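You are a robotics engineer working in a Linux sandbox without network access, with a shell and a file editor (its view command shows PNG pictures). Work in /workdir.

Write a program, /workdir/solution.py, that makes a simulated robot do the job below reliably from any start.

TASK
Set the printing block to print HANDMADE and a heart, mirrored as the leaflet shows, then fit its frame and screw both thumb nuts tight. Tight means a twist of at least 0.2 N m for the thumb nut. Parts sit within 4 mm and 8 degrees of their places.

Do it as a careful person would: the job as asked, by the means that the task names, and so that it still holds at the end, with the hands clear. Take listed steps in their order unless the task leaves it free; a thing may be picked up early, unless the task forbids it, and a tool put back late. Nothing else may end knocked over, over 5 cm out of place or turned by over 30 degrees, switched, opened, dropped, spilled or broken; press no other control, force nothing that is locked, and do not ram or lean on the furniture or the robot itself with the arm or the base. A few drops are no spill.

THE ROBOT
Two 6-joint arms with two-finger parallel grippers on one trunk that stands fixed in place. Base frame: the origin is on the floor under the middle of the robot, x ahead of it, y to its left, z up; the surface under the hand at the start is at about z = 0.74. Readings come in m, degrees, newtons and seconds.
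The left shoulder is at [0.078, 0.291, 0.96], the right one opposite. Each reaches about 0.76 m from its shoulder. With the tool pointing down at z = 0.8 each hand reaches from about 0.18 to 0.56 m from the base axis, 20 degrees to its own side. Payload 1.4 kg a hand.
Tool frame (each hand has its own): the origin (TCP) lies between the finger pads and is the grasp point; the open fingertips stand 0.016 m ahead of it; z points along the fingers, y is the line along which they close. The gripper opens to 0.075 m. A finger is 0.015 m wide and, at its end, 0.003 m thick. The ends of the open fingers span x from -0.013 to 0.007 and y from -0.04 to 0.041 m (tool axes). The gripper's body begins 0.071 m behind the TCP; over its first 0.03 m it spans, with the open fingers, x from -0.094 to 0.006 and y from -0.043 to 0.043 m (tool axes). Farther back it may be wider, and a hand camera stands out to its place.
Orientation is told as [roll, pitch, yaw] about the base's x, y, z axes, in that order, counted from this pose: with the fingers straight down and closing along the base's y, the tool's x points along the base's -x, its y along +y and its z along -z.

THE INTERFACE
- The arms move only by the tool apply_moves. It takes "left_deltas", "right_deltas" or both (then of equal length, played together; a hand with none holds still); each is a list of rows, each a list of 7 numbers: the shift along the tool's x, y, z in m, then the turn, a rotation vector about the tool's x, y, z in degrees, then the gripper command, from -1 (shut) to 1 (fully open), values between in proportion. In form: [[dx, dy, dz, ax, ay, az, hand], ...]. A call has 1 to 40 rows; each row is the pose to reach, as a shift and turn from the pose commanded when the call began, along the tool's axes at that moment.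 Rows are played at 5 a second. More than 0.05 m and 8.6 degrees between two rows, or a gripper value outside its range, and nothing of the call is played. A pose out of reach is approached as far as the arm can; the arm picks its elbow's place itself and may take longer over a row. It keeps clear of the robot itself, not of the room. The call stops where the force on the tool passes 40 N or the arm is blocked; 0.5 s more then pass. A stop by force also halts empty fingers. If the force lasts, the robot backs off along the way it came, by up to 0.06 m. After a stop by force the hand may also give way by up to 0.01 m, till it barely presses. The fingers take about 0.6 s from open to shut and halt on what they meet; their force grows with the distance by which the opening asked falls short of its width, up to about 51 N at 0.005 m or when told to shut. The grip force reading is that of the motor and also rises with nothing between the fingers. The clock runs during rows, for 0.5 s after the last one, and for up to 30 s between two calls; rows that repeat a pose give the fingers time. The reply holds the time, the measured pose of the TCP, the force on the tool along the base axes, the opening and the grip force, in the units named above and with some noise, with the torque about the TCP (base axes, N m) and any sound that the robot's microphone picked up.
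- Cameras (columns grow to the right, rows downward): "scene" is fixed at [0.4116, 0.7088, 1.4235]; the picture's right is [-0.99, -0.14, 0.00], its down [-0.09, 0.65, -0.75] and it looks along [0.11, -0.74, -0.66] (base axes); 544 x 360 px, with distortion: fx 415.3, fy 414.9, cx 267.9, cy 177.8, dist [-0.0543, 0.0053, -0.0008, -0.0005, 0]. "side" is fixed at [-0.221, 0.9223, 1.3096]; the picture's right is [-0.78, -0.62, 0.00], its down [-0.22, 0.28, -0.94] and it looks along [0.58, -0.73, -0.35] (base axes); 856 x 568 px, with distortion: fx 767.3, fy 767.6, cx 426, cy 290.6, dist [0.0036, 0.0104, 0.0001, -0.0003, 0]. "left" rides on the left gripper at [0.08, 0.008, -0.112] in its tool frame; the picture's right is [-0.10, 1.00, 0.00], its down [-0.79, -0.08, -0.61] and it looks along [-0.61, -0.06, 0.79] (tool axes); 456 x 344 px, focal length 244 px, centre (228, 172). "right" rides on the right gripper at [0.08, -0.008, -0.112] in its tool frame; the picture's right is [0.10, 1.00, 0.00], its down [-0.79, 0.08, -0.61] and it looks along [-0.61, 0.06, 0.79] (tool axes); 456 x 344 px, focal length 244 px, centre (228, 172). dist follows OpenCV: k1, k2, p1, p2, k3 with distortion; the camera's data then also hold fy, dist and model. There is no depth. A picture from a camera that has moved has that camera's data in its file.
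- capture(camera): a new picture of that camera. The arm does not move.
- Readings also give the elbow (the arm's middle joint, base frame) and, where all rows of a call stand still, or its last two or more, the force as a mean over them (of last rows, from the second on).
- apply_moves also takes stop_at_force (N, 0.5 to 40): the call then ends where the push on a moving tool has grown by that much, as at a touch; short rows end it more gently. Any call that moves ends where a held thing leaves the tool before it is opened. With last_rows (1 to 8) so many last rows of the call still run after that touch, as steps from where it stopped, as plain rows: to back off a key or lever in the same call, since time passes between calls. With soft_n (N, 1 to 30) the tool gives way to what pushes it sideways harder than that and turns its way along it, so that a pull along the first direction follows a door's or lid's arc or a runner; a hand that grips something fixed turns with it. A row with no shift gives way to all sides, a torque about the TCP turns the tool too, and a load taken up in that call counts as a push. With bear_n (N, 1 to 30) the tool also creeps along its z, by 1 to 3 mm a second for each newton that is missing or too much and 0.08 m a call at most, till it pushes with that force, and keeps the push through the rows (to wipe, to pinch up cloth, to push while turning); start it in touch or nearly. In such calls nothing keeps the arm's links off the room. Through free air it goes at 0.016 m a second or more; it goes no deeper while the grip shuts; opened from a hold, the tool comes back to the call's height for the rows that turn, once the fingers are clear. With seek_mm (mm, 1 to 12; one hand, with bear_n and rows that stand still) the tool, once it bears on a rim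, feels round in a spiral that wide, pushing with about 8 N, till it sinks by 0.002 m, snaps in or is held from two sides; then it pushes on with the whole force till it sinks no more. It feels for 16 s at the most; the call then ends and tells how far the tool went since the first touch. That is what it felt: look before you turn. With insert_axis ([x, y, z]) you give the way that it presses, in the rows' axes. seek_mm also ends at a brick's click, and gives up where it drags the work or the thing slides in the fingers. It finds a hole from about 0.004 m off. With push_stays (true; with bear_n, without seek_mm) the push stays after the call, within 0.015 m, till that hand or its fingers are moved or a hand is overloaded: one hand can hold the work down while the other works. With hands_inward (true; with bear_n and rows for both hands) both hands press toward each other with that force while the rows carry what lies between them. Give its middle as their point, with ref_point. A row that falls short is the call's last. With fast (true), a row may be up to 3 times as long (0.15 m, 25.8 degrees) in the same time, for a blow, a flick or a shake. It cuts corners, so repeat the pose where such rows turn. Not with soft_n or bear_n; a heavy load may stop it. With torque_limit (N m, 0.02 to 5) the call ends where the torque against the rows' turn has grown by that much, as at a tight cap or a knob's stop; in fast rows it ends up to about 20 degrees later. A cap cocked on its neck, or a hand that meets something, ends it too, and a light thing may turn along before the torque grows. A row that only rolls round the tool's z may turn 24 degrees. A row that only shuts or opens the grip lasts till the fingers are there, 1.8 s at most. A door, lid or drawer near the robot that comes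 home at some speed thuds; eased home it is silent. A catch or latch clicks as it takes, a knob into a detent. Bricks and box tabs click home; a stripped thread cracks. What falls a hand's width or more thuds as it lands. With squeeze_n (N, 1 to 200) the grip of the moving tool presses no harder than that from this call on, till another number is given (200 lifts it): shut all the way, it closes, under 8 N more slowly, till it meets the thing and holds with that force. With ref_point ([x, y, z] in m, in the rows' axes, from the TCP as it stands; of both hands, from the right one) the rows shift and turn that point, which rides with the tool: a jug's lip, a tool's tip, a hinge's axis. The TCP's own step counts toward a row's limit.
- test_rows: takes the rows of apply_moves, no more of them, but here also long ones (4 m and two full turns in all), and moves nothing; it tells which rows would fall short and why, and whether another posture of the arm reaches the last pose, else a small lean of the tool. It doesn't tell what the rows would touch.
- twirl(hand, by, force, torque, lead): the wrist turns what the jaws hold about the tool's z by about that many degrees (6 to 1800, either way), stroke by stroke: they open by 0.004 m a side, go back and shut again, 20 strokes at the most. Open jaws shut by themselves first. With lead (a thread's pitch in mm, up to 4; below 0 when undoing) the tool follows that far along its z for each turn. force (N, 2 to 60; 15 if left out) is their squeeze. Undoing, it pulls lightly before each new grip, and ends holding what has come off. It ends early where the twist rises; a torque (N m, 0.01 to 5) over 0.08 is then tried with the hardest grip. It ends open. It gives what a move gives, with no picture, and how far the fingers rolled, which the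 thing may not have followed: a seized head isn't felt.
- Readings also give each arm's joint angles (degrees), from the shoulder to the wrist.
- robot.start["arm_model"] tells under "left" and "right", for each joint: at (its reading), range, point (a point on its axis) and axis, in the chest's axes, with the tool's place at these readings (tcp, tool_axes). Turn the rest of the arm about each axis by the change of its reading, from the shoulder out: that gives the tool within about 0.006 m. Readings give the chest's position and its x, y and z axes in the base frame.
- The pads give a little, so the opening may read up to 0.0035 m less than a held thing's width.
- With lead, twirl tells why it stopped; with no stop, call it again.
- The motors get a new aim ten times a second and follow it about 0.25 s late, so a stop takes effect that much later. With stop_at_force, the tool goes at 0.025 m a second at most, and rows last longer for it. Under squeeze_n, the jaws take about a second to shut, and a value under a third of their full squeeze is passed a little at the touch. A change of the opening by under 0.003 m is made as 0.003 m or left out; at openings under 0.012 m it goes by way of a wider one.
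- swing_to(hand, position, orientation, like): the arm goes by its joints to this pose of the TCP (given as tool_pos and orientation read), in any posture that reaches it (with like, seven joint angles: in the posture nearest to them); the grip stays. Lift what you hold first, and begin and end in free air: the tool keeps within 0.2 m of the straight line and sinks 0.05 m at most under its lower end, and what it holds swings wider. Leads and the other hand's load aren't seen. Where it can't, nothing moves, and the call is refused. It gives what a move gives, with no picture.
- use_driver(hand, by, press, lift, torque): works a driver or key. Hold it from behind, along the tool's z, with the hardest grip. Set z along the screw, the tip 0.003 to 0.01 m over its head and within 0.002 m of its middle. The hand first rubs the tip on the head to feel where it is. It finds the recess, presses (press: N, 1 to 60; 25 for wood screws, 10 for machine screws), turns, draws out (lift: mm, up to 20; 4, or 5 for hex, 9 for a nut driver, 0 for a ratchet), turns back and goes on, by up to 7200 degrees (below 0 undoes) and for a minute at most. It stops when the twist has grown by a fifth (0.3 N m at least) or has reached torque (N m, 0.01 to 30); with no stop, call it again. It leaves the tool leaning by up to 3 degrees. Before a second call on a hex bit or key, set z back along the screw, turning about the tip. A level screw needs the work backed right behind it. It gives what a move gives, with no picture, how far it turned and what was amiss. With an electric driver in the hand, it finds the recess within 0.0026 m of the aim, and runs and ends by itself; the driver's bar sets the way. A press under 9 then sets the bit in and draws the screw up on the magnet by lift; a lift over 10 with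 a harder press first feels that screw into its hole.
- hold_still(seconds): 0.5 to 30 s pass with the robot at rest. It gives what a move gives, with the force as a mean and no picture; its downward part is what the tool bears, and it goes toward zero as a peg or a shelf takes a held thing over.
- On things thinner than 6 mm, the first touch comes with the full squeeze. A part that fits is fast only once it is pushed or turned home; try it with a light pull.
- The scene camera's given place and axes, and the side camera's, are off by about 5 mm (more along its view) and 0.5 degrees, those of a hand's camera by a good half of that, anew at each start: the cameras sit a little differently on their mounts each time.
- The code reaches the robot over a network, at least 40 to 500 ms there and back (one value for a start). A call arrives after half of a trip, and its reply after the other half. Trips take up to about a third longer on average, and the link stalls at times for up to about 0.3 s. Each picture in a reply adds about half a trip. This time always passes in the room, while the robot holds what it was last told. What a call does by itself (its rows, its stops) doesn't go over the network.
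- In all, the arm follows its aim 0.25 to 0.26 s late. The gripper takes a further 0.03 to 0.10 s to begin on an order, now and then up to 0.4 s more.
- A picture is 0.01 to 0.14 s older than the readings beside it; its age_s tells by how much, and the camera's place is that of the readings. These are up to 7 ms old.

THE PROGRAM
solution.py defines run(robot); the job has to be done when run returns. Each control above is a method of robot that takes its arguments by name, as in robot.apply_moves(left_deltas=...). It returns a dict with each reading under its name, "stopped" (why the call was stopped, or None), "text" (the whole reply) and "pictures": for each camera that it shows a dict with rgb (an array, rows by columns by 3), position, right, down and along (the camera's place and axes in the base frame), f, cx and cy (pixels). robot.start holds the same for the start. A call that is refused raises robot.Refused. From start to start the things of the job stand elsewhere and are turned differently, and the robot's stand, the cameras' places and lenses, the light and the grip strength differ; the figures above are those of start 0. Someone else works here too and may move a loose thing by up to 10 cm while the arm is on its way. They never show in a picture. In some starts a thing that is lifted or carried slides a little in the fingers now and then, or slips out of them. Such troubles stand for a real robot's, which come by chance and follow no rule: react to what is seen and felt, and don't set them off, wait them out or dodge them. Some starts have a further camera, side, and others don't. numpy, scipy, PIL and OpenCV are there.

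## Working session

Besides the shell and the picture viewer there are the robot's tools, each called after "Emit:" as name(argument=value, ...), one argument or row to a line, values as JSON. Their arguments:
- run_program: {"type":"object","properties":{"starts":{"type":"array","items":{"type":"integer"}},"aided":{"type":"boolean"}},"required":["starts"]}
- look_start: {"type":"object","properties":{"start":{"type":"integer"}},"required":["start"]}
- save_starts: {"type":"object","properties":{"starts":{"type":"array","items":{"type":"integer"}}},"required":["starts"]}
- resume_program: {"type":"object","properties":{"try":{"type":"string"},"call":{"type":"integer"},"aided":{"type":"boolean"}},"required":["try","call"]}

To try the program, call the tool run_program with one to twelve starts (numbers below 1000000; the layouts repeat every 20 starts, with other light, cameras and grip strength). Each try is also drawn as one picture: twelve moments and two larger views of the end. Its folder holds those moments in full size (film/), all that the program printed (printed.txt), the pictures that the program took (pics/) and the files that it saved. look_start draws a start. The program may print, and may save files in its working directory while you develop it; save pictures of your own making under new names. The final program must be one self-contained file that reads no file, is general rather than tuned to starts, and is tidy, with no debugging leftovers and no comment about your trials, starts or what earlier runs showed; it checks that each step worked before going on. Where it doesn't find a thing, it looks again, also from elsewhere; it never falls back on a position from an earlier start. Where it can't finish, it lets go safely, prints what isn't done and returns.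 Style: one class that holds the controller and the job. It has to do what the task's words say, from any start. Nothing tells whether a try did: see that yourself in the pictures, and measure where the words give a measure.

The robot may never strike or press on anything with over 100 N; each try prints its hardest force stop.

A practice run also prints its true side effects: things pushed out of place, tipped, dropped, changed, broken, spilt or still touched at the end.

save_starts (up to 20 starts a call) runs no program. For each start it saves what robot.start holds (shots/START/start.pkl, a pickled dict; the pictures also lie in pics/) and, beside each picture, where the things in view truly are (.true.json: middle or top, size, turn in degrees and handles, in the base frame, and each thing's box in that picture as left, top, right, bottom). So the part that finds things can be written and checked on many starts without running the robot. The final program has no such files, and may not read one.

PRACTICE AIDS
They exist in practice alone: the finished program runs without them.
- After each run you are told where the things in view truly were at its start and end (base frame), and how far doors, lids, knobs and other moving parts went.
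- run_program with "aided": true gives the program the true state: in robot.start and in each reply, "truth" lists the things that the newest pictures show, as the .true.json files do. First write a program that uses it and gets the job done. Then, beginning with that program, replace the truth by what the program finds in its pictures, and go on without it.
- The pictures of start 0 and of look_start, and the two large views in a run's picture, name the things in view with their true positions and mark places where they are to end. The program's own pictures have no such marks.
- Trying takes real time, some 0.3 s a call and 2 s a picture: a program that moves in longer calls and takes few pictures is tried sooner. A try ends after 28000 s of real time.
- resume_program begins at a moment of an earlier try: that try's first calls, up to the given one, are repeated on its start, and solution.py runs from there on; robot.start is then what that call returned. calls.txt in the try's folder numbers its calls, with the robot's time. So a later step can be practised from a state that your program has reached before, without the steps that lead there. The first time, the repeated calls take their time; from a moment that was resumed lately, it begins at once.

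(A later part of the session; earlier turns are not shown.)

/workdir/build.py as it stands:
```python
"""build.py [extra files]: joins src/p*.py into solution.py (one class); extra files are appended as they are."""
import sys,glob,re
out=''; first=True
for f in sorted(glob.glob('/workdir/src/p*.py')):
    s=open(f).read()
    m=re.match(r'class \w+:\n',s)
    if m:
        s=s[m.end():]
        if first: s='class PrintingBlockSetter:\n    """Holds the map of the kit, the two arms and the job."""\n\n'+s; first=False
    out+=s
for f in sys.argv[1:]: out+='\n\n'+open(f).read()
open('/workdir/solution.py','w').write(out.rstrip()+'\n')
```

```bash
cd /workdir && cat src/p5_look.py
```

```text
class Look:
    # ------------------------------------------------------------------ looking

    def scene(self):
        return [body for body in self.bodies if not any(link.lost for link in self.chain(body))] + [arm.hand for arm in self.arms]

    def of_kind(self, kind, lost=False):
        return [body for body in self.bodies if body.kind == kind and body.lost == lost]

    def in_view(self, view, body):
        local = apply(self.in_camera(view, body), body.shape.corners)
        pixels = self.project(view, local[local[:, 2] > 0.02])
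        return len(pixels) > 0 and np.all(pixels.max(0) > 0) and np.all(pixels.min(0) < view.size)

    def capture(self, name):
        return self.robot.capture(camera=name)["pictures"][name]

    def look(self, arm, search=False):
        """Takes a picture with this hand's camera and brings the hand, its errors and all things in view up to date."""
        picture = self.capture(arm.name)
        slopes = self.predict_hand(arm)
        view = self.make_view(picture, arm.hand, arm.mount)
        if arm.calibration < 0.7 and arm.opening > FULL_OPENING - MM:
            self.calibrate_mount(arm, view)
        predicted, before = arm.hand.pose, arm.hand.covariance
        if self.register(view, 0.6) or self.register_anew(view):
            self.learn_errors(arm, slopes, step_to(predicted, arm.hand.pose), before, arm.hand.covariance)
            self.check_bodies(view)
            for kind in RESTS:
                if (self.of_kind(kind, lost=True) or search and kind in ("block", "nut")) and (kind == "holder" or not self.holder.lost):
                    self.add_strays(view, kind)
            self.read_letters(view)
        return view

    def calibrate_mount(self, arm, view):
        """Finds where the camera truly sits, from the outline of the open fingers."""
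        shape, fits = hand_shape(round(FULL_OPENING / MM), True), []
        for start in grid(*[[0, -5 * MM, 5 * MM]] * 3):
            fingers = self.make_body("fingers", shift(*start), spread(6, 6, 6, 0, 0, 0), arm.hand, shape)
            edges, _ = self.fit(view, [fingers], [fingers], (10, 6, 4, 3, 2))
            fits.append((edges.good.sum() / len(shape.pieces), fingers.pose[:3, 3]))
        share = max(share for share, _ in fits)
        if share > arm.calibration:
            offset = np.median([offset for other, offset in fits if other > 0.9 * share], axis=0)
            arm.calibration, arm.mount = share, shift(*-offset) @ arm.mount
            view.mount = arm.mount

    def in_doubt(self, view):
        """Whether the camera's pose is too unsure for a narrow search."""
        sway = np.sqrt(np.diag(view.carrier.covariance))
        return view.f * (sway[3:].max() + sway[:3].max() / np.linalg.norm(self.in_camera(view, self.board)[:3, 3])) > 5

    def register(self, view, share):
        """Fits the camera and the things in view, with a wide search if the narrow one fails.
        Returns whether this share of the edges agrees, from about where the camera should be."""
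        bodies = [body for body in self.scene() if body.kind == "hand" or self.in_view(view, body)]
        free = [view.carrier] + [body for body in bodies if body.kind != "hand" and body.covariance is not None]
        saved, in_doubt = [(body.pose, body.covariance) for body in free], self.in_doubt(view)
        for wide in (True,) if in_doubt else (False, True):
            for body, (pose, covariance) in zip(free, saved):
                body.pose, body.covariance = pose, covariance + self.unrest(body) * (25 if wide else 1)
            if wide and view.carrier.kind == "hand":
                self.align_roughly(view, bodies, 8 * DEG if in_doubt else 3 * DEG)
            view.edges, covariances = self.fit(view, bodies, free, (12, 8, 5, 3, 2) if wide else (5, 3, 2))
            around = np.array([not self.rides_on(body, view.carrier) for body in bodies])[view.edges.owner]
            step = step_to(saved[0][0], view.carrier.pose)
            view.fitted = (view.edges.good[around].sum() >= max(15, share * around.sum())
                           and step @ np.linalg.solve(view.carrier.covariance, step) < 60)
            if view.fitted:
                break
        for body, (pose, covariance), new in zip(free, saved, covariances):
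            body.pose, body.covariance = (body.pose, new) if view.fitted else (pose, covariance)
        for body in self.bodies:
            self.grade(body, view.edges, np.array([other is body for other in bodies])[view.edges.owner])
        return view.fitted

    @staticmethod
    def grade(body, edges, mine):
        """Notes how many edge pieces of a body show and what share of them agrees; no one direction outweighs the others."""
        counts = np.bincount(edges.axis[mine], minlength=3)
        weights = (np.minimum(counts, 6) / np.maximum(counts, 1))[edges.axis[mine]]
        body.shown, body.agreement = len(weights), weights @ edges.good[mine] / max(1, weights.sum())

    def register_anew(self, view):
        """Registers a picture in which the holder or the frame may lie elsewhere than the map has it."""
        saved = {body: dict(vars(body)) for body in (self.holder, self.frame)}
        for body in saved:
            if body.parent is None and not body.lost and self.in_view(view, body) and not self.in_doubt(view):
                body.shown, body.agreement = 0, 0.0
                self.follow(view, body)
        if not self.register(view, 0.4):
            for body, values in saved.items():
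                vars(body).update(values)
        return view.fitted

    @staticmethod
    def unrest(body):
        """How much a thing may shift unnoticed between two pictures."""
        if body.kind in ("hand", "camera"):
            return spread(0.2, 0.2, 0.2, 0.05, 0.05, 0.05)
        if body.parent is not None and body.parent.kind == "hand":
            return spread(0.15, 0.05, 0.15, 0.2, 0.4, 0.1)
        if body.parent is not None and body.kind == "nut":
            return spread(0, 0, 0.6, 0, 0, 0)
        return spread(0.2, 0.2, 0, 0, 0, 0.1 if body.shape.radius > 0.05 else 0.5 * (body.kind == "block"))

    def fit_alone(self, view, body, covariance, radii, others):
        """Fits one body while the camera and the others stay."""
        body.covariance = covariance
        edges, (body.covariance,) = self.fit(view, [body] + others, [body], radii, 1)
        self.grade(body, edges, edges.owner == 0)

    def refit(self, view, body, covariance):
        """Searches within this covariance for the pose in which a body's colours explain the picture best,
        and fits its edges from there."""
        riders = [other for other in self.scene() if other is not body and self.rides_on(other, body)]
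        others = [other for other in self.scene() if not self.rides_on(other, body) and (other.kind == "hand" or self.in_view(view, other))]
        outline = self.project(view, apply(self.in_camera(view, body), body.shape.corners))
        low, high = np.clip([outline.min(0) - 20, outline.max(0) + 20], 0, view.size - 1)
        pixels = grid(*[np.arange(int(a), int(b) + 1, max(1, int(np.sqrt(np.prod(high - low)) / 70))) for a, b in zip(low, high)])
        scores = self.colour_scores(view, self.scene())[pixels[:, 1], pixels[:, 0]]
        _, _, behind, distance = self.cast(view, others, pixels.astype(float))
        scores = scores - scores[np.arange(len(pixels)), behind, None]
        start, centre = body.pose, shift(*body.shape.middle)
        axes = np.linalg.cholesky(covariance).T

        def merit(state):
            body.pose = moved(start @ centre, state @ axes) @ inverse(centre)
            _, _, material, depth = self.cast(view, [body] + riders, pixels.astype(float))
            return scores[depth < distance, material[depth < distance]].sum()

        state = np.zeros(6)
        first = best = merit(state)
        scale = 0.015 * max(first, 0.3 * np.count_nonzero(self.cast(view, [body], pixels.astype(float))[0] == 0))
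        ways = [way for way in np.eye(6) if np.linalg.norm(way @ axes * np.repeat([1, body.shape.radius], 3)) > 1.5 * MM]
        ways += [(a + sign * b) * 0.7 for a, b in combinations(ways, 2) for sign in (1, -1)]
        for sizes in (-2, -1, 1, 2), (-1, -0.5, 0.5, 1), (-0.5, -0.25, 0.25, 0.5), (-0.2, 0.2):
            for way in ways:
                for trial in [state + size * way for size in sizes]:
                    if (value := merit(trial) - scale * trial @ trial) > best:
                        best, state = value, trial
        merit(state * (best > first + 2 * scale))
        self.fit_alone(view, body, covariance, (3, 2, 2), riders + others)

    def check_bodies(self, view):
        """Follows the parts that have slid in the fingers and the things that have shifted on the board."""
        for body in self.scene():
            if any(arm.held is body for arm in self.arms):
                before = dict(vars(body))
                if body.shown and (body.kind == "nut" or body.agreement < 0.7 or body.parent is not view.carrier):
                    self.refit(view, body, SLIDES[body.kind])
                if (body.kind == "block" and body.agreement < before["agreement"] + 0.2
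                        or body.kind == "frame" and np.abs(apply(body.pose, STUDS) - apply(before["pose"], STUDS)).max() < 2 * MM):
                    vars(body).update(before)
            elif body.kind in RESTS and body.shown >= 4 and body.agreement < 0.6:
                if body.parent is None or body.kind == "nut" and np.linalg.norm(self.in_camera(view, body)[:3, 3]) < 0.19:
                    self.follow(view, body)

    def follow(self, view, body):
        """Searches for a thing near its place in the map, and marks it as lost if it should show but doesn't."""
        before = dict(vars(body))
        self.refit(view, body, self.unrest(body) * (25 if body.parent else 900 if body.shape.radius > 0.05 else 400))
        if body.agreement < max(0.55, before["agreement"] + 0.15) or body.shown < max(4, 0.6 * before["shown"]):
            vars(body).update(before)
        if body.agreement < (0.3 if body is self.holder else 0.5):
            merit, share = self.coverage(view, self.scene(), body)
            if merit < 0 and share > (0.1 if body.shape.radius > 0.05 else 0.3):
                self.lose(body)

    def lose(self, body):
        """Keeps a thing in the map only as a hint of where to search."""
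        body.lost = True

    def find_kit(self):
        """Starts the map with the board, the holder and the frame as the fixed camera shows them."""
        for retries in 2, 1, 0:
            picture = self.robot.start["pictures"]["scene"] if retries == 2 else self.capture("scene")
            self.scene_camera = self.make_body("camera", self.camera_pose(picture), spread(2, 2, 2, 0.2, 0.2, 0.2))
            view = self.make_view(picture, self.scene_camera, np.eye(4))
            self.board, self.bodies = self.make_body("board", shift(0.5, 0, 0)), []
            self.colour_scores(view, [self.board] + self.scene())
            if all(self.add_large_body(view, kind) for kind in ("board", "holder", "frame")):
                _, self.holder, self.frame = self.bodies
                self.register(view, 0.4)
                self.bodies.append(self.make_body("cradle", shift(0, 0, -CRADLE_TOP) @ self.frame.pose))
                return
            for arm in self.arms:
                self.park(arm)
        raise Trouble("the board, the holder or the frame is not in sight")

    def add_large_body(self, view, kind):
        """Enters the best match for the one thing of this kind. Returns whether there is one."""
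        found = [self.locate(view, self.scene(), kind, pixel, UPRIGHT, [CRADLE_TOP if kind == "frame" else 0.0])
                 for pixel in self.stray_blobs(view, self.scene(), kind)[:3]]
        pose, merit = max(found, key=lambda pair: pair[1], default=(None, 0.0))
        if merit > 0.35:
            pose = pose @ turn(0, 0, np.pi * (pose[0, 0] < 0))
            self.bodies.append(self.make_body(kind, pose, spread(20, 40, 0, 0, 0, 3) if kind == "board" else spread(5, 5, 0, 0, 0, 2)))
            self.board = self.bodies[0]
        return merit > 0.35

    def floor_at(self, points):
        """The height of the board, or beside it of the table, under these points."""
        beside = np.any(np.abs(apply(inverse(self.board.pose), points)[..., :2]) > self.board.shape.corners.max(0)[:2] + 3 * MM, axis=-1)
        return -BOARD_THICKNESS * beside

    def likely_heights(self, view, kind, pixel):
        """The heights on which a thing of this kind may lie that shows at this pixel."""
        heights = [self.floor_at(self.ground_point(view, pixel, SHAPES[kind].middle[2]))]
        x, y, _ = np.abs(apply(inverse(self.holder.pose), self.ground_point(view, pixel, 35 * MM)))
        if kind != "holder" and x < 45 * MM and y < 140 * MM:
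            heights += {"block": [SLOT_FLOOR, HOLDER_TOP], "frame": [HOLDER_TOP, STUD_TOP, PAD_TOP], "nut": [FRAME_TOP, THREAD_TOP]}[kind]
        return heights + [CRADLE_TOP] * (kind == "frame")

    def add_strays(self, view, kind):
        """Enters the things of this kind that the picture shows and the map lacks."""
        large = kind in ("holder", "frame")
        for pixel in self.stray_blobs(view, self.scene(), kind)[:12]:
            lost = self.of_kind(kind, lost=True)
            if self.cast(view, [b for b in self.scene() if b.kind == kind], pixel[None])[0][0] >= 0 or large and not lost:
                continue
            pose, merit = self.locate(view, self.scene(), kind, pixel, RESTS[kind] if lost else UPRIGHT, self.likely_heights(view, kind, pixel))
            if merit < 0.25:
                continue
            body = self.make_body(kind, pose @ turn(0, 0, np.pi * (large and pose[0, 0] < 0)), shape=self.sought_shape(kind))
            self.fit_alone(view, body, spread(3, 3, 0, 0, 0, 10 * (kind != "nut")), (4, 3, 2), self.scene())
            if lost and body.agreement < 0.5 and kind != "holder":
                self.refit(view, body, spread(4, 4, 8, 3, 8, 3) if large else spread(4, 4, 4, 15, 15, 10))
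            merit, share = self.coverage(view, self.scene(), body)
            if merit > 0.3 and share > (0.4 if large else 0.6 if lost else 0.8) and body.agreement > 0.4:
                self.enter(body, lost)

    def enter(self, body, lost):
        """Puts a found thing in the map, as the nearest of the lost ones if there are any."""
        offsets = apply(inverse(self.holder.pose), body.pose[:3, 3]) - STUDS
        if body.kind == "nut" and np.linalg.norm(offsets[:, :2], axis=1).min() < 5 * MM:
            body.pose, body.parent = shift(0, np.sign(offsets[:, 1].mean()) * STUDS[0, 1], max(offsets[0, 2], FRAME_TOP)), self.holder
        body.shape, body.covariance = SHAPES[body.kind], 50 * self.unrest(body) + (0 if body.parent else body.covariance)
        if lost:
            old = min(lost, key=lambda other: np.linalg.norm((self.place_of(other) - self.place_of(body))[:3, 3]))
            vars(old).update(vars(body), letter=old.letter)
        else:
            self.bodies.append(body)

    def read_letters(self, view):
        """Names the loose blocks, and measures by their letters where the blocks in the slot stand."""
        for block in self.of_kind("block"):
            if block.parent is self.holder:
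                merit, _, upside_down, offset = (self.match_letters(view, block, [block.letter], 5) or [(None, None, False, None)])[0]
                block.shown, block.agreement = 0 if merit is None else 10, 0.0
                if block.shown and merit > 0.6 and not upside_down and abs(offset[0]) < 2.2 * MM:
                    block.pose, block.agreement = shift(0, offset[1]) @ block.pose, merit
            elif block.shown and block.agreement > 0.4 and block.parent is None:
                merits = self.match_letters(view, block, GLYPHS, 1.5)
                if merits and merits[0][0] > 0.55 and merits[0][0] - merits[1][0] > max(0.08, block.sureness):
                    (_, block.letter, upside_down, _), block.sureness = merits[0], merits[0][0] - merits[1][0]
                    if upside_down or block.letter in SAME_UPSIDE_DOWN and block.pose[0, 0] < -0.1:
                        block.pose = block.pose @ turn(0, 0, np.pi)
```

```bash
cd /workdir && cat src/p6_plan.py src/p7_hand.py
```

```text
class Plan:
    # ------------------------------------------------------------------ planning

    def gaps(self, poses, points, ignored=None, floor=True):
        """How near these points come, in each of these poses, to the floor and to the things that lie about."""
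        world = points @ poses[:, :3, :3].swapaxes(1, 2) + poses[:, None, :3, 3]
        gaps = (world[..., 2] - self.floor_at(world)).min(1) if floor else np.ones(len(poses))
        rows = np.nonzero(world[..., 2] < 0.09)[0]
        world = world[world[..., 2] < 0.09]
        for body in self.scene():
            if body is not ignored and body is not self.board and all(link.kind != "hand" for link in self.chain(body)):
                local = apply(inverse(self.place_of(body)), world)
                near = np.linalg.norm(local - body.shape.middle, axis=1) < body.shape.radius + 0.03
                for part in body.shape.parts if near.any() else ():
                    np.minimum.at(gaps, rows[near], (local[near] @ part.planes[:, :3].T + part.planes[:, 3]).max(1))
        return gaps

    def hand_gaps(self, poses, other):
        """How near a hand in each of these poses comes to the other hand."""
        points = skin(hand_shape(75))[::3]
        local = np.array([apply(inverse(other.hand.pose) @ pose, points) for pose in poses])
        return np.min([(local @ part.planes[:, :3].T + part.planes[:, 3]).max(2).min(1) for part in other.hand.shape.parts[:3]], axis=0)

    def route(self, arm, goal, height):
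        """Joint angles from here to there, with the shoulder holding the tool at this height or more on the way."""
        path = np.vstack([[arm.aim] * 5, np.linspace(arm.aim, goal, 30), [goal] * 5])
        first, last = self.true_pose(arm, path)[[0, -1], 2, 3]
        wanted = np.interp(np.arange(40), [0, 5, 34, 39], [first, max(first, height), max(last, height), last])
        for _ in range(3):
            tool = self.true_pose(arm, path)[:, :3, 3]
            path[:, 1] += (tool[:, 2] - wanted) / np.linalg.norm(tool[:, :2] - arm.links[0, :2], axis=1)
        return path

    def travel(self, arm, pose):
        """Goes to a pose in free air, over whatever is in the way, once the other arm is parked."""
        for other in self.arms:
            if other is not arm:
                self.park(other)
        self.cross(arm, pose)

    def cross(self, arm, pose):
        goal = self.joints_for(arm, pose)
        if self.room(arm, goal) < DEG:
            raise Trouble("a pose is out of reach")
        points, clear = arm.hand.shape.corners, TRAVEL_HEIGHT + 15 * MM * (arm.held is self.frame)
        if arm.held:
            points = np.vstack([points, apply(arm.held.pose, arm.held.shape.corners)])
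        for height in np.arange(80, 200, 8) * MM:
            path = self.route(arm, goal, height)
            poses = self.true_pose(arm, path)
            if (points @ poses[5:35, 2, :3].T + poses[5:35, 2, 3]).min() > clear:
                break
        steps = np.array([step_to(*pair) for pair in zip(poses, poses[1:])])
        lengths = np.max([np.linalg.norm(steps[:, :3], axis=1) / (28 * MM), np.linalg.norm(steps[:, 3:], axis=1) / (6 * DEG),
                          np.abs(np.diff(path[:, :5], axis=0)).max(1) / (5 * DEG)], axis=0)
        rows = np.r_[0, np.cumsum(lengths + 1e-6)]
        times = eased(int(1.5 * rows[-1]) + 1) * rows[-1]
        arm.parked = False
        self.play(arm, np.column_stack([np.interp(times, rows, angles) for angles in path.T]))

    def park(self, arm):
        if not arm.parked:
            self.cross(arm, arm.park)
            arm.parked = True

    def strain(self, arm, poses, lift=0.04):
        """What it costs this arm to work at these tool poses and above them; infinite out of reach."""
        room = np.minimum(*(self.room(arm, self.joints_for(arm, raised(poses, height))) for height in (0, lift)))
        return np.where(room > 4 * DEG, 1.5 * np.exp(-room / (8 * DEG)), np.inf)

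    def spots(self, body):
        """Free places on the board where a part can be set down and gripped anew."""
        places = [self.board.pose @ shift(x * MM, y * MM) for x, y in product((-128, -100, 21), range(-160, 161, 20))]
        yaws = (0, 180) if body.kind == "frame" else (0, 90, 180, 270)
        poses = np.array([place @ turn(0, 0, yaw * DEG) for place in places for yaw in yaws])
        if body.kind == "frame":
            poses = np.vstack([poses, [raised(cradle.pose, CRADLE_TOP) for cradle in self.of_kind("cradle")]])
        return list(poses[self.gaps(poses, skin(body.shape), body, False) > np.where(poses[:, 2, 3] > 0, -MM, 12 * MM)])

    def nearest_spot(self, arm):
        """The free place at which this arm can most easily set down what it holds."""
        spots = np.array(self.spots(arm.held))
        tools = spots @ inverse(arm.held.pose)
        costs = self.strain(arm, tools) + [np.linalg.norm(step_to(arm.hand.pose, tool) * [3, 3, 3, 1, 1, 1]) for tool in tools]
        costs += 3 * (self.gaps(tools, skin(hand_shape(round(arm.opening / MM) + 14)), arm.held) < 0) + 2 * (spots[:, 2, 3] < MM)
        return spots[np.argmin(costs)]

    def plan(self, body, goals, headroom, last_arm, direct):
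        """The first move of the cheapest way to bring a part to one of these poses:
        the arm, the grip, and the spot at which to set it down, or None if that move ends at the goal."""
        grips = GRIPS[body.kind]
        holds = np.array([grip.pose for grip in grips])
        for spots in ([], self.spots(body)):
            states = np.array([self.place_of(body)] + spots + [raised(goal, headroom) for goal in goals])
            final = np.arange(len(states)) > len(spots)
            tools = states[:, None] @ holds
            approaches = states[final, None] @ APPROACHES.get(body.kind, np.eye(4)) @ holds
            slant = np.arccos(np.clip(-tools[..., 2, :3] @ WEDGE, -1, 1))
            costs = np.where(slant < 70 * DEG, 0.5 * slant ** 2 + [grip.cost / 2 for grip in grips], np.inf)[:, None]
            costs = costs + np.where(final[:, None, None], np.array([grip.fitting for grip in grips]).T, 0)
            for number, arm in enumerate(self.arms):
                costs[final, number] += self.strain(arm, approaches, 0.028) / 2 if last_arm in (arm, None) else np.inf
                usable = np.isfinite(costs[:, number])
                costs[:, number][usable] += self.strain(arm, tools[usable])
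            costs += np.linalg.norm(states[:, :3, 3] - states[0, :3, 3], axis=1)[:, None, None] * ~final[:, None, None]
            costs[0] += [0.2 * body.tried.count(grip) + (0 if direct or np.isinf(grip.fitting).all() else np.inf) for grip in grips]
            costs, checked = costs.reshape(len(states), -1), set()
            while moves := self.cheapest_moves(costs, final, 3 if spots else 1):
                fresh = {(state, action) for start, action, end in moves for state in (start, end)} - checked
                if not fresh:
                    _, action, end = moves[0]
                    return self.arms[action // len(grips)], grips[action % len(grips)], None if final[end] else states[end]
                for state, action in fresh:
                    grip = grips[action % len(grips)]
                    points = np.vstack([skin(hand_shape(round((grip.width + 2 * room) / MM))) for room in (0, FINGER_ROOM)])
                    gap = self.gaps(tools[state, action % len(grips)][None], points, body)[0]
                    costs[state, action] += np.inf if gap < 0.3 * MM else 0.4 * np.exp(-gap / (2 * MM))
                checked |= fresh
        self.lose(body)
        raise Trouble(f"the {body.kind} can't be gripped where it seems to lie")

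    @staticmethod
    def cheapest_moves(costs, final, most):
        """The cheapest chain of moves from state 0 to a final one, given what each action costs in each state."""
        values = [np.where(final, 0.0, np.inf)]
        for _ in range(most):
            values.append(np.where(final, 0.0, (1.5 + costs + (costs + values[-1][:, None]).min(0)).min(1)))
        moves, state = [], 0
        while np.isfinite(values.pop()[state]) and not final[state]:
            onward = costs + values[-1][:, None]
            action = np.argmin(costs[state] + onward.min(0))
            moves.append((state, action, np.argmin(onward[:, action])))
            state = moves[-1][2]
        return moves

class Handling:
    # ------------------------------------------------------------------ taking and setting down

    def reparent(self, body, parent, covariance):
        body.pose, body.parent, body.covariance = inverse(self.place_of(parent)) @ self.place_of(body), parent, covariance

    def detach(self, arm):
        body, arm.held = arm.held, None
        self.reparent(body, None, spread(2, 2, 2, 3, 3, 3))
        return body

    def release(self, arm, rest, parent=None):
        """Opens the fingers round a part that then lies in this pose on its parent, and draws the hand up."""
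        body = self.detach(arm)
        body.pose, body.parent = rest, parent
        body.covariance = 50 * self.unrest(body)
        self.set_opening(arm, body.width + 2 * FINGER_ROOM)
        self.rise(arm, HOVER)

    def sight(self, arm, *bodies, search=False):
        """Looks, and makes sure that the picture shows these things where the map has them; if not, they count as lost."""
        for _ in range(2):
            view = self.look(arm, search)
            missing = [body for body in bodies if not view.fitted or body.lost or body.shown < 4
                       or body.agreement < (0.25 if body is self.holder else 0.3 if body is arm.held else 0.4)]
            if not missing:
                return
        for body in missing:
            if not any(body is other.held for other in self.arms):
                self.lose(body)
        raise Trouble(f"the {missing[0].kind} is not seen where it should be")

    def close_on(self, arm, name, width, squeeze):
        self.set_opening(arm, 0, squeeze)
        if not -4.5 * MM < arm.opening - width < 2 * MM:
            raise Trouble(f"the fingers did not close on the {name}")

    def pick(self, arm, body, grip):
        arm.grip, planned = min(grip.width + 2 * FINGER_ROOM, FULL_OPENING), self.place_of(body)
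        body.tried.append(grip)
        self.travel(arm, raised(planned @ grip.pose, HOVER))
        self.sight(arm, body, search=True)
        change = step_to(planned, self.place_of(body))
        if np.linalg.norm(change[:3]) > 10 * MM or np.linalg.norm(change[3:]) > 15 * DEG:
            raise Trouble(f"the {body.kind} lies otherwise than planned")
        goal = self.place_of(body) @ grip.pose
        self.settle(arm, goal, 2.5 * MM if body.kind == "frame" else 1.3 * MM)
        if body.kind == "frame":
            self.glide(arm, raised(goal, -3 * MM), free=False)
        before = arm.hand.pose
        self.close_on(arm, body.kind, grip.width, SQUEEZE[body.kind])
        arm.held, body.width = body, arm.opening
        held = inverse(moved(before, 0.7 * step_to(before, arm.hand.pose))) @ self.place_of(body)
        body.pose, body.parent = shift(0, -apply(held, body.shape.middle)[1]) @ held, arm.hand
        body.shape, body.covariance = SHAPES[body.kind], spread(1, 0.7, 1, 1, 1.5, 1)
        self.rise(arm, HOVER)
        if body.kind == "frame":
            self.look(arm)

    def put_down(self, arm, spot):
        body = arm.held
        self.travel(arm, raised(spot, HOVER) @ inverse(body.pose))
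        self.look(arm, search=True)
        if spot[2, 3] < MM and self.gaps(spot[None], skin(body.shape), body, False)[0] < 3 * MM:
            raise Trouble("something is in the way")
        tool = spot @ inverse(body.pose)
        self.glide(arm, raised(tool, max(0, -apply(tool, arm.hand.shape.corners)[:, 2].min()) - 0.7 * MM), pace=8 * MM, free=False)
        self.release(arm, spot)
        self.look(arm)

    def fetch(self, body, goals, headroom=0.0, last_arm=None, direct=True):
        """Takes up a part. Returns the arm if it can carry it to a goal; else sets it down for a better grip."""
        arm, grip, spot = self.plan(body, goals, headroom, last_arm, direct)
        self.pick(arm, body, grip)
        if spot is None:
            return arm
        return self.put_down(arm, spot)
```

```bash
cd /workdir && sed -n 1,215p src/p8_job.py
```

```text
class Job:
    # ------------------------------------------------------------------ searching

    def survey(self):
        """Looks over the whole board, each half with the hand on that side."""
        for arm in self.arms:
            for x, y, distance in (-80, 120, 0.13), (-30, 215, 0.11), (45, 215, 0.09):
                self.inspect(apply(self.board.pose, (x * MM, y * MM * arm.side, 0)), distance, (0,), [arm])

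    def viewpoint(self, arm, points, distance, headings, busy=None):
        """The cost and the pose of this arm's best view of one of these points from this far, clear of a busy hand."""
        poses = np.array([shift(*point) @ hand_pose((0, 0, 0), heading, lean, 0, (10, 0, distance / MM))
                          for point, heading, lean in product(points, headings, (20, 10, 0, -10, -20, -35))])
        costs = self.strain(arm, poses, 0.01) + 2 * poses[:, 2, :3] @ (-0.33, 0, 0.94) + 0.1 * poses[:, 0, 0] + 0.3 * arm.parked
        if busy:
            gaps = self.hand_gaps(poses, busy)
            costs += np.where(gaps > 25 * MM, np.exp(-gaps / (30 * MM)), np.inf)
        return costs.min(), poses[np.argmin(costs)]

    def inspect(self, point, distance, headings=range(-90, 91, 30), arms=None):
        """Looks at a point from about this far above it, with the empty hand and posture that suit best. Returns the view, if any."""
        views = [(*self.viewpoint(arm, [point], distance, headings), arm) for arm in arms or self.arms if not arm.held]
        cost, pose, arm = min(views, key=lambda entry: entry[0], default=(np.inf, None, None))
        if np.isinf(cost):
            return None
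        arm.grip = FULL_OPENING
        self.travel(arm, pose)
        return self.look(arm, search=True)

    def search_nearby(self):
        """Looks where the lost things were last, and closely at the blocks whose letters are unread."""
        for body in list(self.bodies):
            if body.lost or body.kind == "block" and not body.sureness:
                self.inspect(self.place_of(body)[:3, 3] * [1, 1, 0] + [0, 0, 30 * MM], 0.11 if body.lost else 0.06)

    def search_from_afar(self):
        """Checks the map with the fixed camera while both arms are parked, and looks closely at what it lacks."""
        for arm in self.arms:
            self.park(arm)
        view = self.make_view(self.capture("scene"), self.scene_camera, np.eye(4))
        self.register_anew(view)
        for kind in ("holder", "frame"):
            self.add_strays(view, kind)
        for pixel in [pixel for kind in ("block", "nut") for pixel in self.stray_blobs(view, self.scene(), kind)[:3]]:
            self.inspect(self.ground_point(view, pixel, 20 * MM), 0.11)

    def seek(self, find, name):
        """Searches in one way after another until find() gives something."""
        for search in self.search_nearby, self.search_from_afar, self.survey, self.search_nearby:
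            if not find():
                search()
        if not find():
            raise Trouble(f"the {name} is not found")
        return find()

    def approach(self, arm, goal, body):
        """Travels to the pose goal() near the holder and looks at this thing there; again if the goal has moved meanwhile."""
        for _ in range(3):
            aimed = goal()
            self.travel(arm, aimed)
            self.sight(arm, body, self.holder)
            if np.linalg.norm(step_to(aimed, goal())[:3]) < 8 * MM:
                return
        raise Trouble("the holder does not stay in its place")

    def other(self, arm):
        return self.arms[arm is self.arms[0]]

    # ------------------------------------------------------------------ the type

    def block_in(self, number):
        """The right block, if it stands in the slot at about this place."""
        return next((block for block in self.of_kind("block") if block.parent is self.holder and block.letter == TYPE[number]
                     and abs(block.pose[1, 3] - PLACES[number][1, 3]) < 8 * MM), None)

    def block_in_way(self, number):
        """The last of the blocks that are in or over the slot from this place on."""
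        places = {block: apply(inverse(self.holder.pose) @ self.place_of(block), block.shape.middle) / MM for block in self.of_kind("block")}
        set_before = [self.block_in(before) for before in range(number)]
        return max((block for block, (x, y, _) in places.items() if abs(x) < 32 and PLACES[number][1, 3] / MM - 8 < y < 128
                    and block not in set_before), key=lambda block: places[block][1], default=None)

    def loose_block(self, letter):
        """A block with this letter, or else one that has fallen over, so that its letter can't be read."""
        blocks = [block for block in self.of_kind("block") if block.parent is None
                  and (block.letter == letter if block.sureness else tilt_of(block.pose) > 25 * DEG)]
        return max(blocks, key=lambda block: (block.sureness > 0, block.pose[1, 3]), default=None)

    def set_block(self, number):
        """Brings the next block to its place; one that is in the way or has fallen over is first stood on the board."""
        in_way = self.block_in_way(number)
        block = in_way or self.seek(lambda: self.loose_block(TYPE[number]), f"{TYPE[number]} block")
        self.row_checked = False
        arm = self.fetch(block, [self.holder.pose @ PLACES[number]], direct=block.sureness > 0 and not in_way)
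        if arm:
            self.insert(arm, number)

    def insert(self, arm, number):
        """Pushes the row up from its open end, dips one edge of the foot into the slot,
        slides it to the wall, and lowers the block along that wall."""
        block, along = arm.held, {0: 1.5, len(TYPE) - 1: -1.6}.get(number, -0.4)
        before = self.block_in(number - 1) if number else None
        beside = 9 + max(0.0, (before.pose - PLACES[number - 1])[1, 3] / MM) if before else 0.0

        def tool(x, y, z, pitch=0.0):
            """The tool's pose with the block this far from the slot's mouth (mm), its near edge dipped by pitch (degrees)."""
            mouth = raised(PLACES[number], HOLDER_TOP - SLOT_FLOOR)
            return self.holder.pose @ mouth @ shift(x * MM, (y + along) * MM, z * MM) @ turn(0, -pitch * DEG, 0) @ inverse(block.pose)

        self.approach(arm, lambda: tool(2, beside, 38, 10), block)
        for _ in range(4):
            if number and finger_margin(inverse(block.pose)) < 0.7 * MM:
                raise Trouble("the fingers would catch the next block")
            self.settle(arm, tool(2.5, beside, 10, 15), 2.5 * MM)
            self.sight(arm, block, self.holder)
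            self.glide(arm, tool(3, 0, 6, 15), tool(3, 0, -0.3, 15), tool(-4, 0, -1.2, 15), tool(-4, 0, -3.2, 9), tool(-3, 0, -8, 4),
                       pace=4 * MM, free=False)
            if step_to(tool(0, 0, -8, 4), arm.hand.pose)[2] < 3.5 * MM:
                break
            self.glide(arm, tool(0, 1, 10, 4), pace=6 * MM, free=False)
            self.sight(arm, block, self.holder)
        else:
            raise Trouble("the block did not enter the slot")
        self.glide(arm, tool(0, 0, -12.7), pace=4 * MM, free=False)
        self.release(arm, shift(0, (inverse(self.holder.pose) @ self.place_of(block))[1, 3], SLOT_FLOOR), self.holder)
        block.shape, block.covariance = SHAPES["type"], None
        self.close_up_row(block)
        view = self.look(arm)
        if any(other.shown and not other.agreement for other in self.of_kind("block") if other.parent is self.holder):
            self.check_row()
        elif view.fitted:
            self.close_up_row(block)

    def close_up_row(self, pusher):
        """Moves the blocks of the map's row as far as this one must have pushed them."""
        row = sorted((block for block in self.of_kind("block") if block.parent is self.holder), key=lambda block: block.pose[1, 3])
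        middle = row.index(pusher)
        for side, blocks in (-1, row[middle::-1]), (1, row[middle:]):
            for inner, outer in zip(blocks, blocks[1:]):
                outer.pose = shift(0, side * max(side * outer.pose[1, 3], side * inner.pose[1, 3] + BLOCK_WIDTH), SLOT_FLOOR)

    def read_row(self):
        """Reads the row from the robot's side, where a block's height and its place along the slot show apart.
        Returns the last view and the blocks that none of the views showed at their places."""
        view, doubtful = None, {block: number for number in range(len(TYPE)) if (block := self.block_in(number))}
        for distance, heading in (0.07, 0), (0.05, 20), (0.09, -20):
            seen = self.inspect(apply(self.holder.pose, (0, 0, PAD_TOP)), distance, (heading,))
            if seen and seen.fitted:
                view = seen
                doubtful = {block: number for block, number in doubtful.items()
                            if not block.agreement or abs(block.pose[1, 3] - PLACES[number][1, 3]) > 3.6 * MM}
                if not doubtful:
                    break
        if not view:
            raise Trouble("there is no view of the row")
        return view, list(doubtful)

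    def check_row(self):
        """Blocks that don't stand right count as loose again, and so will be set anew."""
        view, wrong = self.read_row()
        for block in wrong:
            self.reparent(block, None, None)
            block.shape, block.sureness = SHAPES["block"], 0.0
            self.refit(view, block, spread(2, 3, 5, 4, 4, 2))
            if self.coverage(view, self.scene(), block)[0] < 0:
                self.lose(block)
        if wrong:
            raise Trouble("a block does not stand right")
        self.row_checked = True

    # ------------------------------------------------------------------ the frame

    def fit_frame(self):
        frame = self.seek(lambda: None if self.frame.lost else self.frame, "frame")
        frame.pose = frame.pose @ turn(0, 0, np.pi * (frame.pose[0, 0] < 0))
        holes = apply(inverse(self.holder.pose) @ frame.pose, STUDS) - STUDS
        if np.abs(holes[:, :2]).max() < 2 * MM and holes[:, 2].max() < FRAME_TOP:
            frame.pose, frame.parent = shift(0, 0, HOLDER_TOP), self.holder
        elif arm := self.fetch(frame, [raised(self.holder.pose, HOLDER_TOP)], 14 * MM):
            self.lower_frame(arm)
            self.release(arm, shift(0, 0, HOLDER_TOP), self.holder)

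    def press_frame(self):
        """Presses both ends of the frame down; if they are not felt at their seats, the frame counts as loose again."""
        for _ in range(2):
            heights = [self.press_end(arm) for arm in self.arms]
            if np.abs(heights).max() < 3 * MM:
                self.frame.pose, self.frame.covariance = shift(0, 0, HOLDER_TOP), spread(0.4, 0.4, 0, 0, 0, 0.2)
                self.frame_pressed = True
                return
        self.reparent(self.frame, None, None)
        self.refit(self.look(self.arms[-1]), self.frame, spread(3, 3, 8, 3, 3, 1))
        raise Trouble("the frame does not lie flat on the holder")

    def press_end(self, arm):
        """Presses this arm's end of the frame with the shut fingers. Returns how far above its seat that end lies."""
        poses = np.array([hand_pose((0, 90 * arm.side, FRAME_TOP / MM), heading, -20, 0, FINGERTIP) for heading in range(-60, 61, 30)])
        pose = poses[np.argmin(self.strain(arm, self.holder.pose @ poses))]
        arm.grip = 0
        self.approach(arm, lambda: self.holder.pose @ raised(pose, 25 * MM), self.holder)
        self.glide(arm, self.holder.pose @ raised(pose, -8 * MM), pace=6 * MM, free=False, stop_at_force=22)
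        height = step_to(self.holder.pose @ pose, arm.hand.pose)[2] + GIVE_PER_NEWTON * self.reply[arm.name + "_contact_force"][2]
        self.rise(arm, HOVER)
        return height

    def lower_frame(self, arm):
        """Lets the frame down over the type and then onto the studs, with the other hand's camera watching.
        Where it is caught, it is lifted a little and aimed anew."""
        frame, level = self.frame, PAD_TOP
        row = shift(-0.3 * MM, np.mean([block.pose[1, 3] for block in self.of_kind("block") if block.parent is self.holder]))

        def seat(height):
            return raised(self.holder.pose @ row if level == PAD_TOP else self.holder.pose, height)

        def holes():
```

```bash
cd /workdir && sed -n 216,430p src/p8_job.py; cat xd.py
```

```text
            """How far the frame's two holes are from their seats."""
            return apply(inverse(seat(0)) @ self.place_of(frame), STUDS) - STUDS

        self.travel(arm, seat(level + 18 * MM) @ inverse(frame.pose))
        helper = self.watch_end(arm)
        self.watch(helper, arm)
        for attempt in range(30):
            self.settle(arm, seat(level + 2.5 * MM) @ inverse(frame.pose))
            self.watch(helper, arm)
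            if np.linalg.norm(holes()[:, :2], axis=1).max() > (1.3 + 0.5 * (attempt % 3)) * MM:
                continue
            self.glide(arm, seat(level - 7 * MM) @ inverse(frame.pose), pace=3 * MM, free=False)
            self.watch(helper, arm)
            if holes()[:, 2].max() < STUD_TOP - 1.8 * MM:
                return
            level = STUD_TOP if holes()[:, 2].max() < STUD_TOP + 2.5 * MM else PAD_TOP
        raise Trouble("the frame did not go onto the studs")

    def watch_end(self, arm):
        """Brings the other hand's camera to its end of the holder, and returns that arm."""
        helper = self.other(arm)
        points = apply(self.holder.pose, [(0, helper.side * y * MM, 40 * MM) for y in (115, 135, 155)])
        cost, pose = self.viewpoint(helper, points, 0.06, (-15, 0, 15), busy=arm)
        if np.isinf(cost):
            raise Trouble("the other hand has no view of the holder")
        helper.grip = FULL_OPENING
        self.cross(helper, pose)
        return helper

    def watch(self, helper, arm):
        """Measures how the frame lies in the hand, and with the other hand's camera where it is over the holder."""
        self.frame.covariance = spread(1.5, 1.5, 1, 1, 1, 0.4)
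        self.look(arm)
        self.frame.covariance = spread(1.5, 1.5, 0.7, 0.3, 0.3, 0.3)
        self.sight(helper, self.frame, self.holder)

    # ------------------------------------------------------------------ the thumb nuts

    def stud(self, arm, height=0.0):
        """The place at this height on the stud at this arm's end of the holder."""
        return self.holder.pose @ shift(0, arm.side * STUDS[0, 1], height)

    def nut_on(self, arm):
        return next((nut for nut in self.of_kind("nut") if nut.parent is self.holder and nut.pose[1, 3] * arm.side > 0), None)

    def loose_nut(self, arm):
        return max((nut for nut in self.of_kind("nut") if nut.parent is None), key=lambda nut: nut.pose[1, 3] * arm.side, default=None)

    def start_nut(self, arm):
        """Sets a nut on this arm's stud, aiming anew until the stud's tip has entered it."""
        if self.of_kind("nut", lost=True):
            self.search_nearby()
        nut = self.seek(lambda: self.nut_on(arm) or self.loose_nut(arm), "thumb nut")
        turns = np.array([turn(0, 0, yaw * DEG) for yaw in range(0, 360, 30)])
        if nut.parent or not self.fetch(nut, list(self.stud(arm, STUD_TOP) @ turns), 10 * MM, arm):
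            return
        heading = turns[np.argmin(self.strain(arm, self.stud(arm, STUD_TOP) @ turns @ inverse(nut.pose)))]

        def tool(height):
            return self.stud(arm, STUD_TOP + height * MM) @ heading @ inverse(nut.pose)

        self.approach(arm, lambda: tool(14), nut)
        for _ in range(6):
            self.settle(arm, tool(3))
            self.glide(arm, tool(-5), pace=3 * MM, free=False)
            self.sight(arm, nut, self.holder)
            seen, wanted = apply(inverse(arm.hand.pose @ arm.mount), [self.place_of(nut)[:3, 3], self.stud(arm, THREAD_TOP)[:3, 3]])
            if np.linalg.norm(seen * wanted[2] / seen[2] - wanted) < 1.3 * MM and abs(seen[2] - wanted[2]) < 4.5 * MM:
                self.release(arm, shift(0, arm.side * STUDS[0, 1], THREAD_TOP), self.holder)
                self.sight(arm, nut)
                return
        raise Trouble("the nut did not go onto its stud")

    def widest_stroke(self, arm):
        """The tool's first and last pose, seen from the stud, in the longest clockwise stroke that the arm has room for."""
        poses = np.array([[hand_pose((0, 0, 50.5), heading, lean) for heading in range(180, -180, -10)] for lean in (0, -10, -20)])
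        strains = self.strain(arm, self.stud(arm) @ poses, 20 * MM)
        for count in range(18, 5, -1):
            costs = np.array([np.convolve(row, np.ones(count), "valid") for row in strains])
            if np.isfinite(costs.min()):
                lean, first = np.unravel_index(np.argmin(costs), costs.shape)
                return poses[lean, first], poses[lean, first + count - 1]
        raise Trouble("the arm has no room to turn the nut")

    def hold_holder(self, arm):
        """Grips the holder at this arm's end and presses it down, so that it can't turn."""
        pose = hand_pose((0, 99 * arm.side, 10), -90 * arm.side, -25, 0, FINGERTIP)
        arm.grip = FULL_OPENING
        self.cross(arm, self.holder.pose @ raised(pose, HOVER))
        self.sight(arm, self.holder)
        self.settle(arm, self.holder.pose @ pose)
        self.close_on(arm, "holder", 60 * MM, 45)
        self.glide(arm, self.holder.pose @ raised(pose, -6 * MM), free=False)

    def tighten(self, arm):
        """Turns the nut down stroke by stroke with a light grip, and at its seat twists it with the hardest one."""
        nut, (first, last), snug = self.nut_on(arm), self.widest_stroke(arm), False
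        arm.grip = NUT_WIDTH + 2 * FINGER_ROOM
        self.approach(arm, lambda: self.stud(arm, 20 * MM) @ first, nut)
        self.hold_holder(self.other(arm))
        self.glide(arm, self.stud(arm) @ first)
        for _ in range(60):
            self.sight(arm, nut, self.holder)
            if np.linalg.norm(step_to(arm.hand.pose, self.stud(arm) @ first)[:3]) > 2.5 * MM:
                self.settle(arm, self.stud(arm) @ first, 2 * MM)
            low = nut.pose[2, 3] < FRAME_TOP + 2 * MM
            if snug and low:
                self.twists[arm.name] = self.twist(arm, first)
            else:
                self.close_on(arm, "nut", NUT_WIDTH, 22)
                self.glide(arm, self.stud(arm) @ last, pace=65 * MM, free=False, fast=True, torque_limit=0.15)
            snug = bool(self.reply["stopped"]) or self.twists[arm.name] > 0.12
            self.set_opening(arm, NUT_WIDTH + 2 * FINGER_ROOM)
            if self.twists[arm.name] > SURELY_TIGHT:
                return
            self.glide(arm, self.stud(arm) @ first, pace=80 * MM, fast=True)
        raise Trouble("the nut does not get tight")

    def twist(self, arm, start):
        """Turns the nut on in small steps until it is well tight. Returns the largest twist beyond the wrist's own friction."""
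        def torque_at(angle):
            self.glide(arm, self.stud(arm) @ turn(0, 0, -angle * DEG) @ start, pace=12 * MM, free=False)
            return self.reply[arm.name + "_ft_torque"][2]

        friction, largest = np.mean([torque_at(3), torque_at(6)]), 0.0
        self.close_on(arm, "nut", NUT_WIDTH, 200)
        for angle in range(10, 47, 4):
            largest = max(largest, torque_at(angle) - friction)
            if largest > WELL_TIGHT:
                break
        return largest

    # ------------------------------------------------------------------ the whole job

    def check_result(self):
        if self.read_row()[1]:
            raise Trouble("the type does not read right")
        self.result_checked = True

    def open_steps(self):
        """The steps that remain, in their order: what each is called, and what does it."""
        framed = self.frame.parent is self.holder
        steps = [("find the holder", not self.holder.lost, partial(self.seek, lambda: not self.holder.lost, "holder"))]
        steps += [(f"set the {letter} in place {number + 1}", framed or self.block_in(number), partial(self.set_block, number))
                  for number, letter in enumerate(TYPE)]
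        steps += [("check the row", self.row_checked, self.check_row), ("fit the frame", framed, self.fit_frame),
                  ("press the frame down", self.frame_pressed, self.press_frame)]
        steps += [(f"set the {arm.name} nut on its stud", self.nut_on(arm) or self.twists[arm.name] > SURELY_TIGHT, partial(self.start_nut, arm))
                  for arm in self.arms]
        steps += [(f"screw the {arm.name} nut tight", self.twists[arm.name] > SURELY_TIGHT, partial(self.tighten, arm)) for arm in self.arms]
        steps += [("check the finished block", self.result_checked, self.check_result)]
        return [(name, action) for name, done, action in steps if not done]

    def free_hands(self):
        """Gets each hand empty and up, wherever the last step has left it."""
        for arm in self.arms:
            if arm.held:
                self.rise(arm, HOVER)
            elif arm.hand.pose[2, 3] < 55 * MM:
                if arm.grip < arm.opening - 3 * MM or arm.opening < 15 * MM:
                    self.set_opening(arm, max(arm.opening + 2 * FINGER_ROOM, 30 * MM))
                self.rise(arm, HOVER)
        for arm in self.arms:
            if arm.held:
                self.seek(lambda: not self.holder.lost, "holder")
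                self.put_down(arm, self.nearest_spot(arm))

    def attempt(self, name, *actions):
        """Does these actions in turn. Returns whether all went well."""
        try:
            for action in actions:
                action()
        except (Trouble, self.robot.Refused, ValueError, IndexError, cv2.error) as trouble:
            self.report(name, trouble)
            return False
        return True

    def report(self, name, trouble):
        print(f"An attempt to {name} failed: {trouble}.")

    def work(self):
        """Does step after step. Where one keeps failing, the map is checked; in the end it is given up."""
        attempts = Counter()
        while (steps := self.open_steps()) and attempts[steps[0][0]] < 14:
            name, action = steps[0]
            attempts[name] += 1
            checks = (self.search_from_afar, self.survey) if attempts[name] in (6, 10) else (action,)
            self.attempt(name, self.free_hands, *checks)

    def run(self):
        if self.attempt("find the kit", self.find_kit):
            self.attempt("look over the board", self.survey)
            self.work()
            self.attempt("clear the hands", self.free_hands)
            for arm in self.arms:
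                self.attempt("park an arm", partial(self.park, arm))
            undone = [name for name, _ in self.open_steps()]
        else:
            undone = ["the whole job"]
        print(f"Not done: {'; '.join(undone)}." if undone else
              "The printing block is set. Twist on the nuts: {left:.2f} and {right:.2f} N m.".format(**self.twists))

    def __init__(self, robot):
        self.robot, self.bodies = robot, []
        self.row_checked = self.frame_pressed = self.result_checked = False
        self.twists = {"left": 0.0, "right": 0.0}
        self.arms = [self.make_arm(name) for name in ("left", "right")]


def run(robot):
    PrintingBlockSetter(robot).run()
# ---- dev wrapper: logs
import pickle, time, traceback, sys
T0=time.time()
SC=np.array([1e3,1e3,1e3,1/DEG,1/DEG,1/DEG])
class X(PrintingBlockSetter):
    def __init__(s,robot):
        s.f=open('trace.txt','w'); s.lf=open('log.pkl','wb'); s.n=0; s.npic=0; s.truth=None; super().__init__(robot)
    def snap(s):
        R=s.bodies+[a.hand for a in s.arms]+[s.scene_camera]+s.arms
        return [{k:(('ref',R.index(v)) if isinstance(v,Record) else v) for k,v in vars(r).items() if k not in('shape','tried')} for r in R]
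    def restore(s,state):
        R=[Record() for _ in state]
        for r,d in zip(R,state):
            vars(r).update({k:R[v[1]] if isinstance(v,tuple) and v[:1]==('ref',) else v for k,v in d.items()})
            if 'kind' in d: r.shape=SHAPES.get(r.kind); r.tried=[]
        s.bodies,s.scene_camera,s.arms=R[:-5],R[-3],R[-2:]; s.board,s.holder,s.frame=s.bodies[:3]
        for b in s.of_kind('block'):
            if b.parent is s.holder: b.shape=SHAPES['type']; b.covariance=None; b.pose=shift(0,b.pose[1,3],SLOT_FLOOR)
        for a in s.arms: a.hand.shape=hand_shape(max(0,round(a.opening/MM)))
    def say(s,*a): print(s.n,*a,file=s.f,flush=True)
    def take_readings(s,r):
        s.n+=1; super().take_readings(r)
    def send(s,arm,steps,**o):
        try: super().send(arm,steps,**o)
        finally: s.say('  move',arm.name[0],len(steps),'t%.0f'%s.reply['clock'],'miss',(step_to(s.true_pose(arm,arm.aim),arm.hand.pose)*SC).round(1),'open %.1f'%(arm.opening*1e3),'F',np.round(s.reply[arm.name+'_contact_force']),'Tz',s.reply[arm.name+'_ft_torque'][2],s.reply['stopped'] or '',[l for l in s.reply['text'].split('\n') if 'sound' in l or 'heard' in l] or '')
    def capture(s,name):
        r=s.robot.capture(camera=name); s.n+=1; s.npic+=1; s.pic=r['pictures'][name]; s.truth=r.get('truth'); return s.pic
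    def look(s,arm,search=False):
        t=time.process_time(); p=s.true_pose(arm,arm.joints); h=arm.held and arm.held.pose; v=super().look(arm,search)
        s.say('look',s.npic,arm.name[0],v.fitted,len(v.edges.good),v.edges.good.mean().round(2),'inn',(step_to(p,arm.hand.pose)*SC).round(1),'%.1fs'%(time.process_time()-t),
              ('held',arm.held.shown,round(arm.held.agreement,2),(step_to(h,arm.held.pose)*SC).round(1)) if arm.held else '',[(b.kind,b.letter,int(b.shown),round(float(b.agreement),2),b.lost) for b in s.bodies if b.lost or b.shown>3 and b.agreement<.6] or '')
        pickle.dump(dict(n=s.n,arm=arm.name,pic=s.pic,truth=s.truth,state=s.snap(),fitted=v.fitted),s.lf); s.lf.flush()
        return v
    def sight(s,arm,body,*more,search=False):
        try: super().sight(arm,body,*more,search=search)
        finally:
            if body.kind=='nut': s.say('NUT',s.rel(body),body.shown,round(body.agreement,2),s.tru(body),'holder',(step_to(np.eye(4),s.holder.pose)*SC).round(1)[[0,1,5]])
    def rel(s,b): return (step_to(np.eye(4),inverse(s.holder.pose)@s.place_of(b))*SC).round(1)
    def watch(s,helper,arm):
        body=arm.held; p=s.rel(body)
        try: super().watch(helper,arm)
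        finally: s.say('WATCH',p,'->',s.rel(body),body.shown,round(body.agreement,2),s.tru(body))
    def tru(s,b):
        T=s.truth or []; h=[t for t in T if 'holder' in t['name']]; c=[t for t in T if b.kind in t['name']]
        if not h or not c: return ''
        t=min(c,key=lambda t:np.linalg.norm(np.array(t['centre'][:2])-s.place_of(b)[:2,3]))
        return 'true',s.holder.pose[:3,:3].T@(np.array(t['centre'])-np.r_[h[0]['centre'][:2],BOARD_HEIGHT])*1e3,t['tilt'],t['yaw']
    def plan(s,body,goals,*a,**k):
        t=time.process_time(); r=super().plan(body,goals,*a,**k); T=s.place_of(body)@r[1].pose
        s.say('PLAN',body.kind,body.letter,r[0].name,'psi %.0f slant %.0f tilt %.0f cost %.2f'%(yaw_of(T@DOWN)/DEG,tilt_of(T@DOWN)/DEG,np.arcsin(T[2,1])/DEG,r[1].cost),None if r[2] is None else (step_to(np.eye(4),inverse(s.holder.pose)@r[2])*SC).round(),'%.1fs'%(time.process_time()-t)); return r
    def attempt(s,name,*a):
        if s.bodies: pickle.dump(dict(n=s.n,state=s.snap(),step=True),s.lf)
        s.say('STEP',name,'t%.0f'%getattr(s,'reply',{'clock':0})['clock'],'wall %.0f'%(time.time()-T0)); return super().attempt(name,*a)
    def press_end(s,arm):
        r=super().press_end(arm); s.say('PRESS',arm.name,round(r*1e3,1),s.tru(s.frame)); return r
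    def twist(s,*a):
        r=super().twist(*a); s.say('TWIST',r); return r
    def report(s,step,t):
        s.say('TROUBLE',t); super().report(step,t)
        if not isinstance(t,Trouble): traceback.print_exc(file=sys.stdout)
    def read_row(s):
        r=super().read_row(); s.say('ROW',[(b.letter,round(b.pose[1,3]*1e3,1),round(b.agreement,2)) for b in sorted(s.of_kind('block'),key=lambda b:b.pose[1,3]) if b.parent is s.holder]); return r
def run(robot):
    np.set_printoptions(precision=2,suppress=True,linewidth=250,legacy='1.25')
    s=X(robot)
    try: s.run()
    finally:
        print('calls',s.n,'pics',s.npic,'cpu %.0f'%time.process_time())
        s.say('END',[(b.kind[0],b.letter,*(step_to(np.eye(4),inverse(s.holder.pose)@s.place_of(b))*SC).round(1)) for b in s.bodies])
```

```bash
cd /workdir && python3 build.py xd.py && python3 -c "import ast;ast.parse(open('solution.py').read())" && cp -r src src_v6
```

```text
(no output)
```

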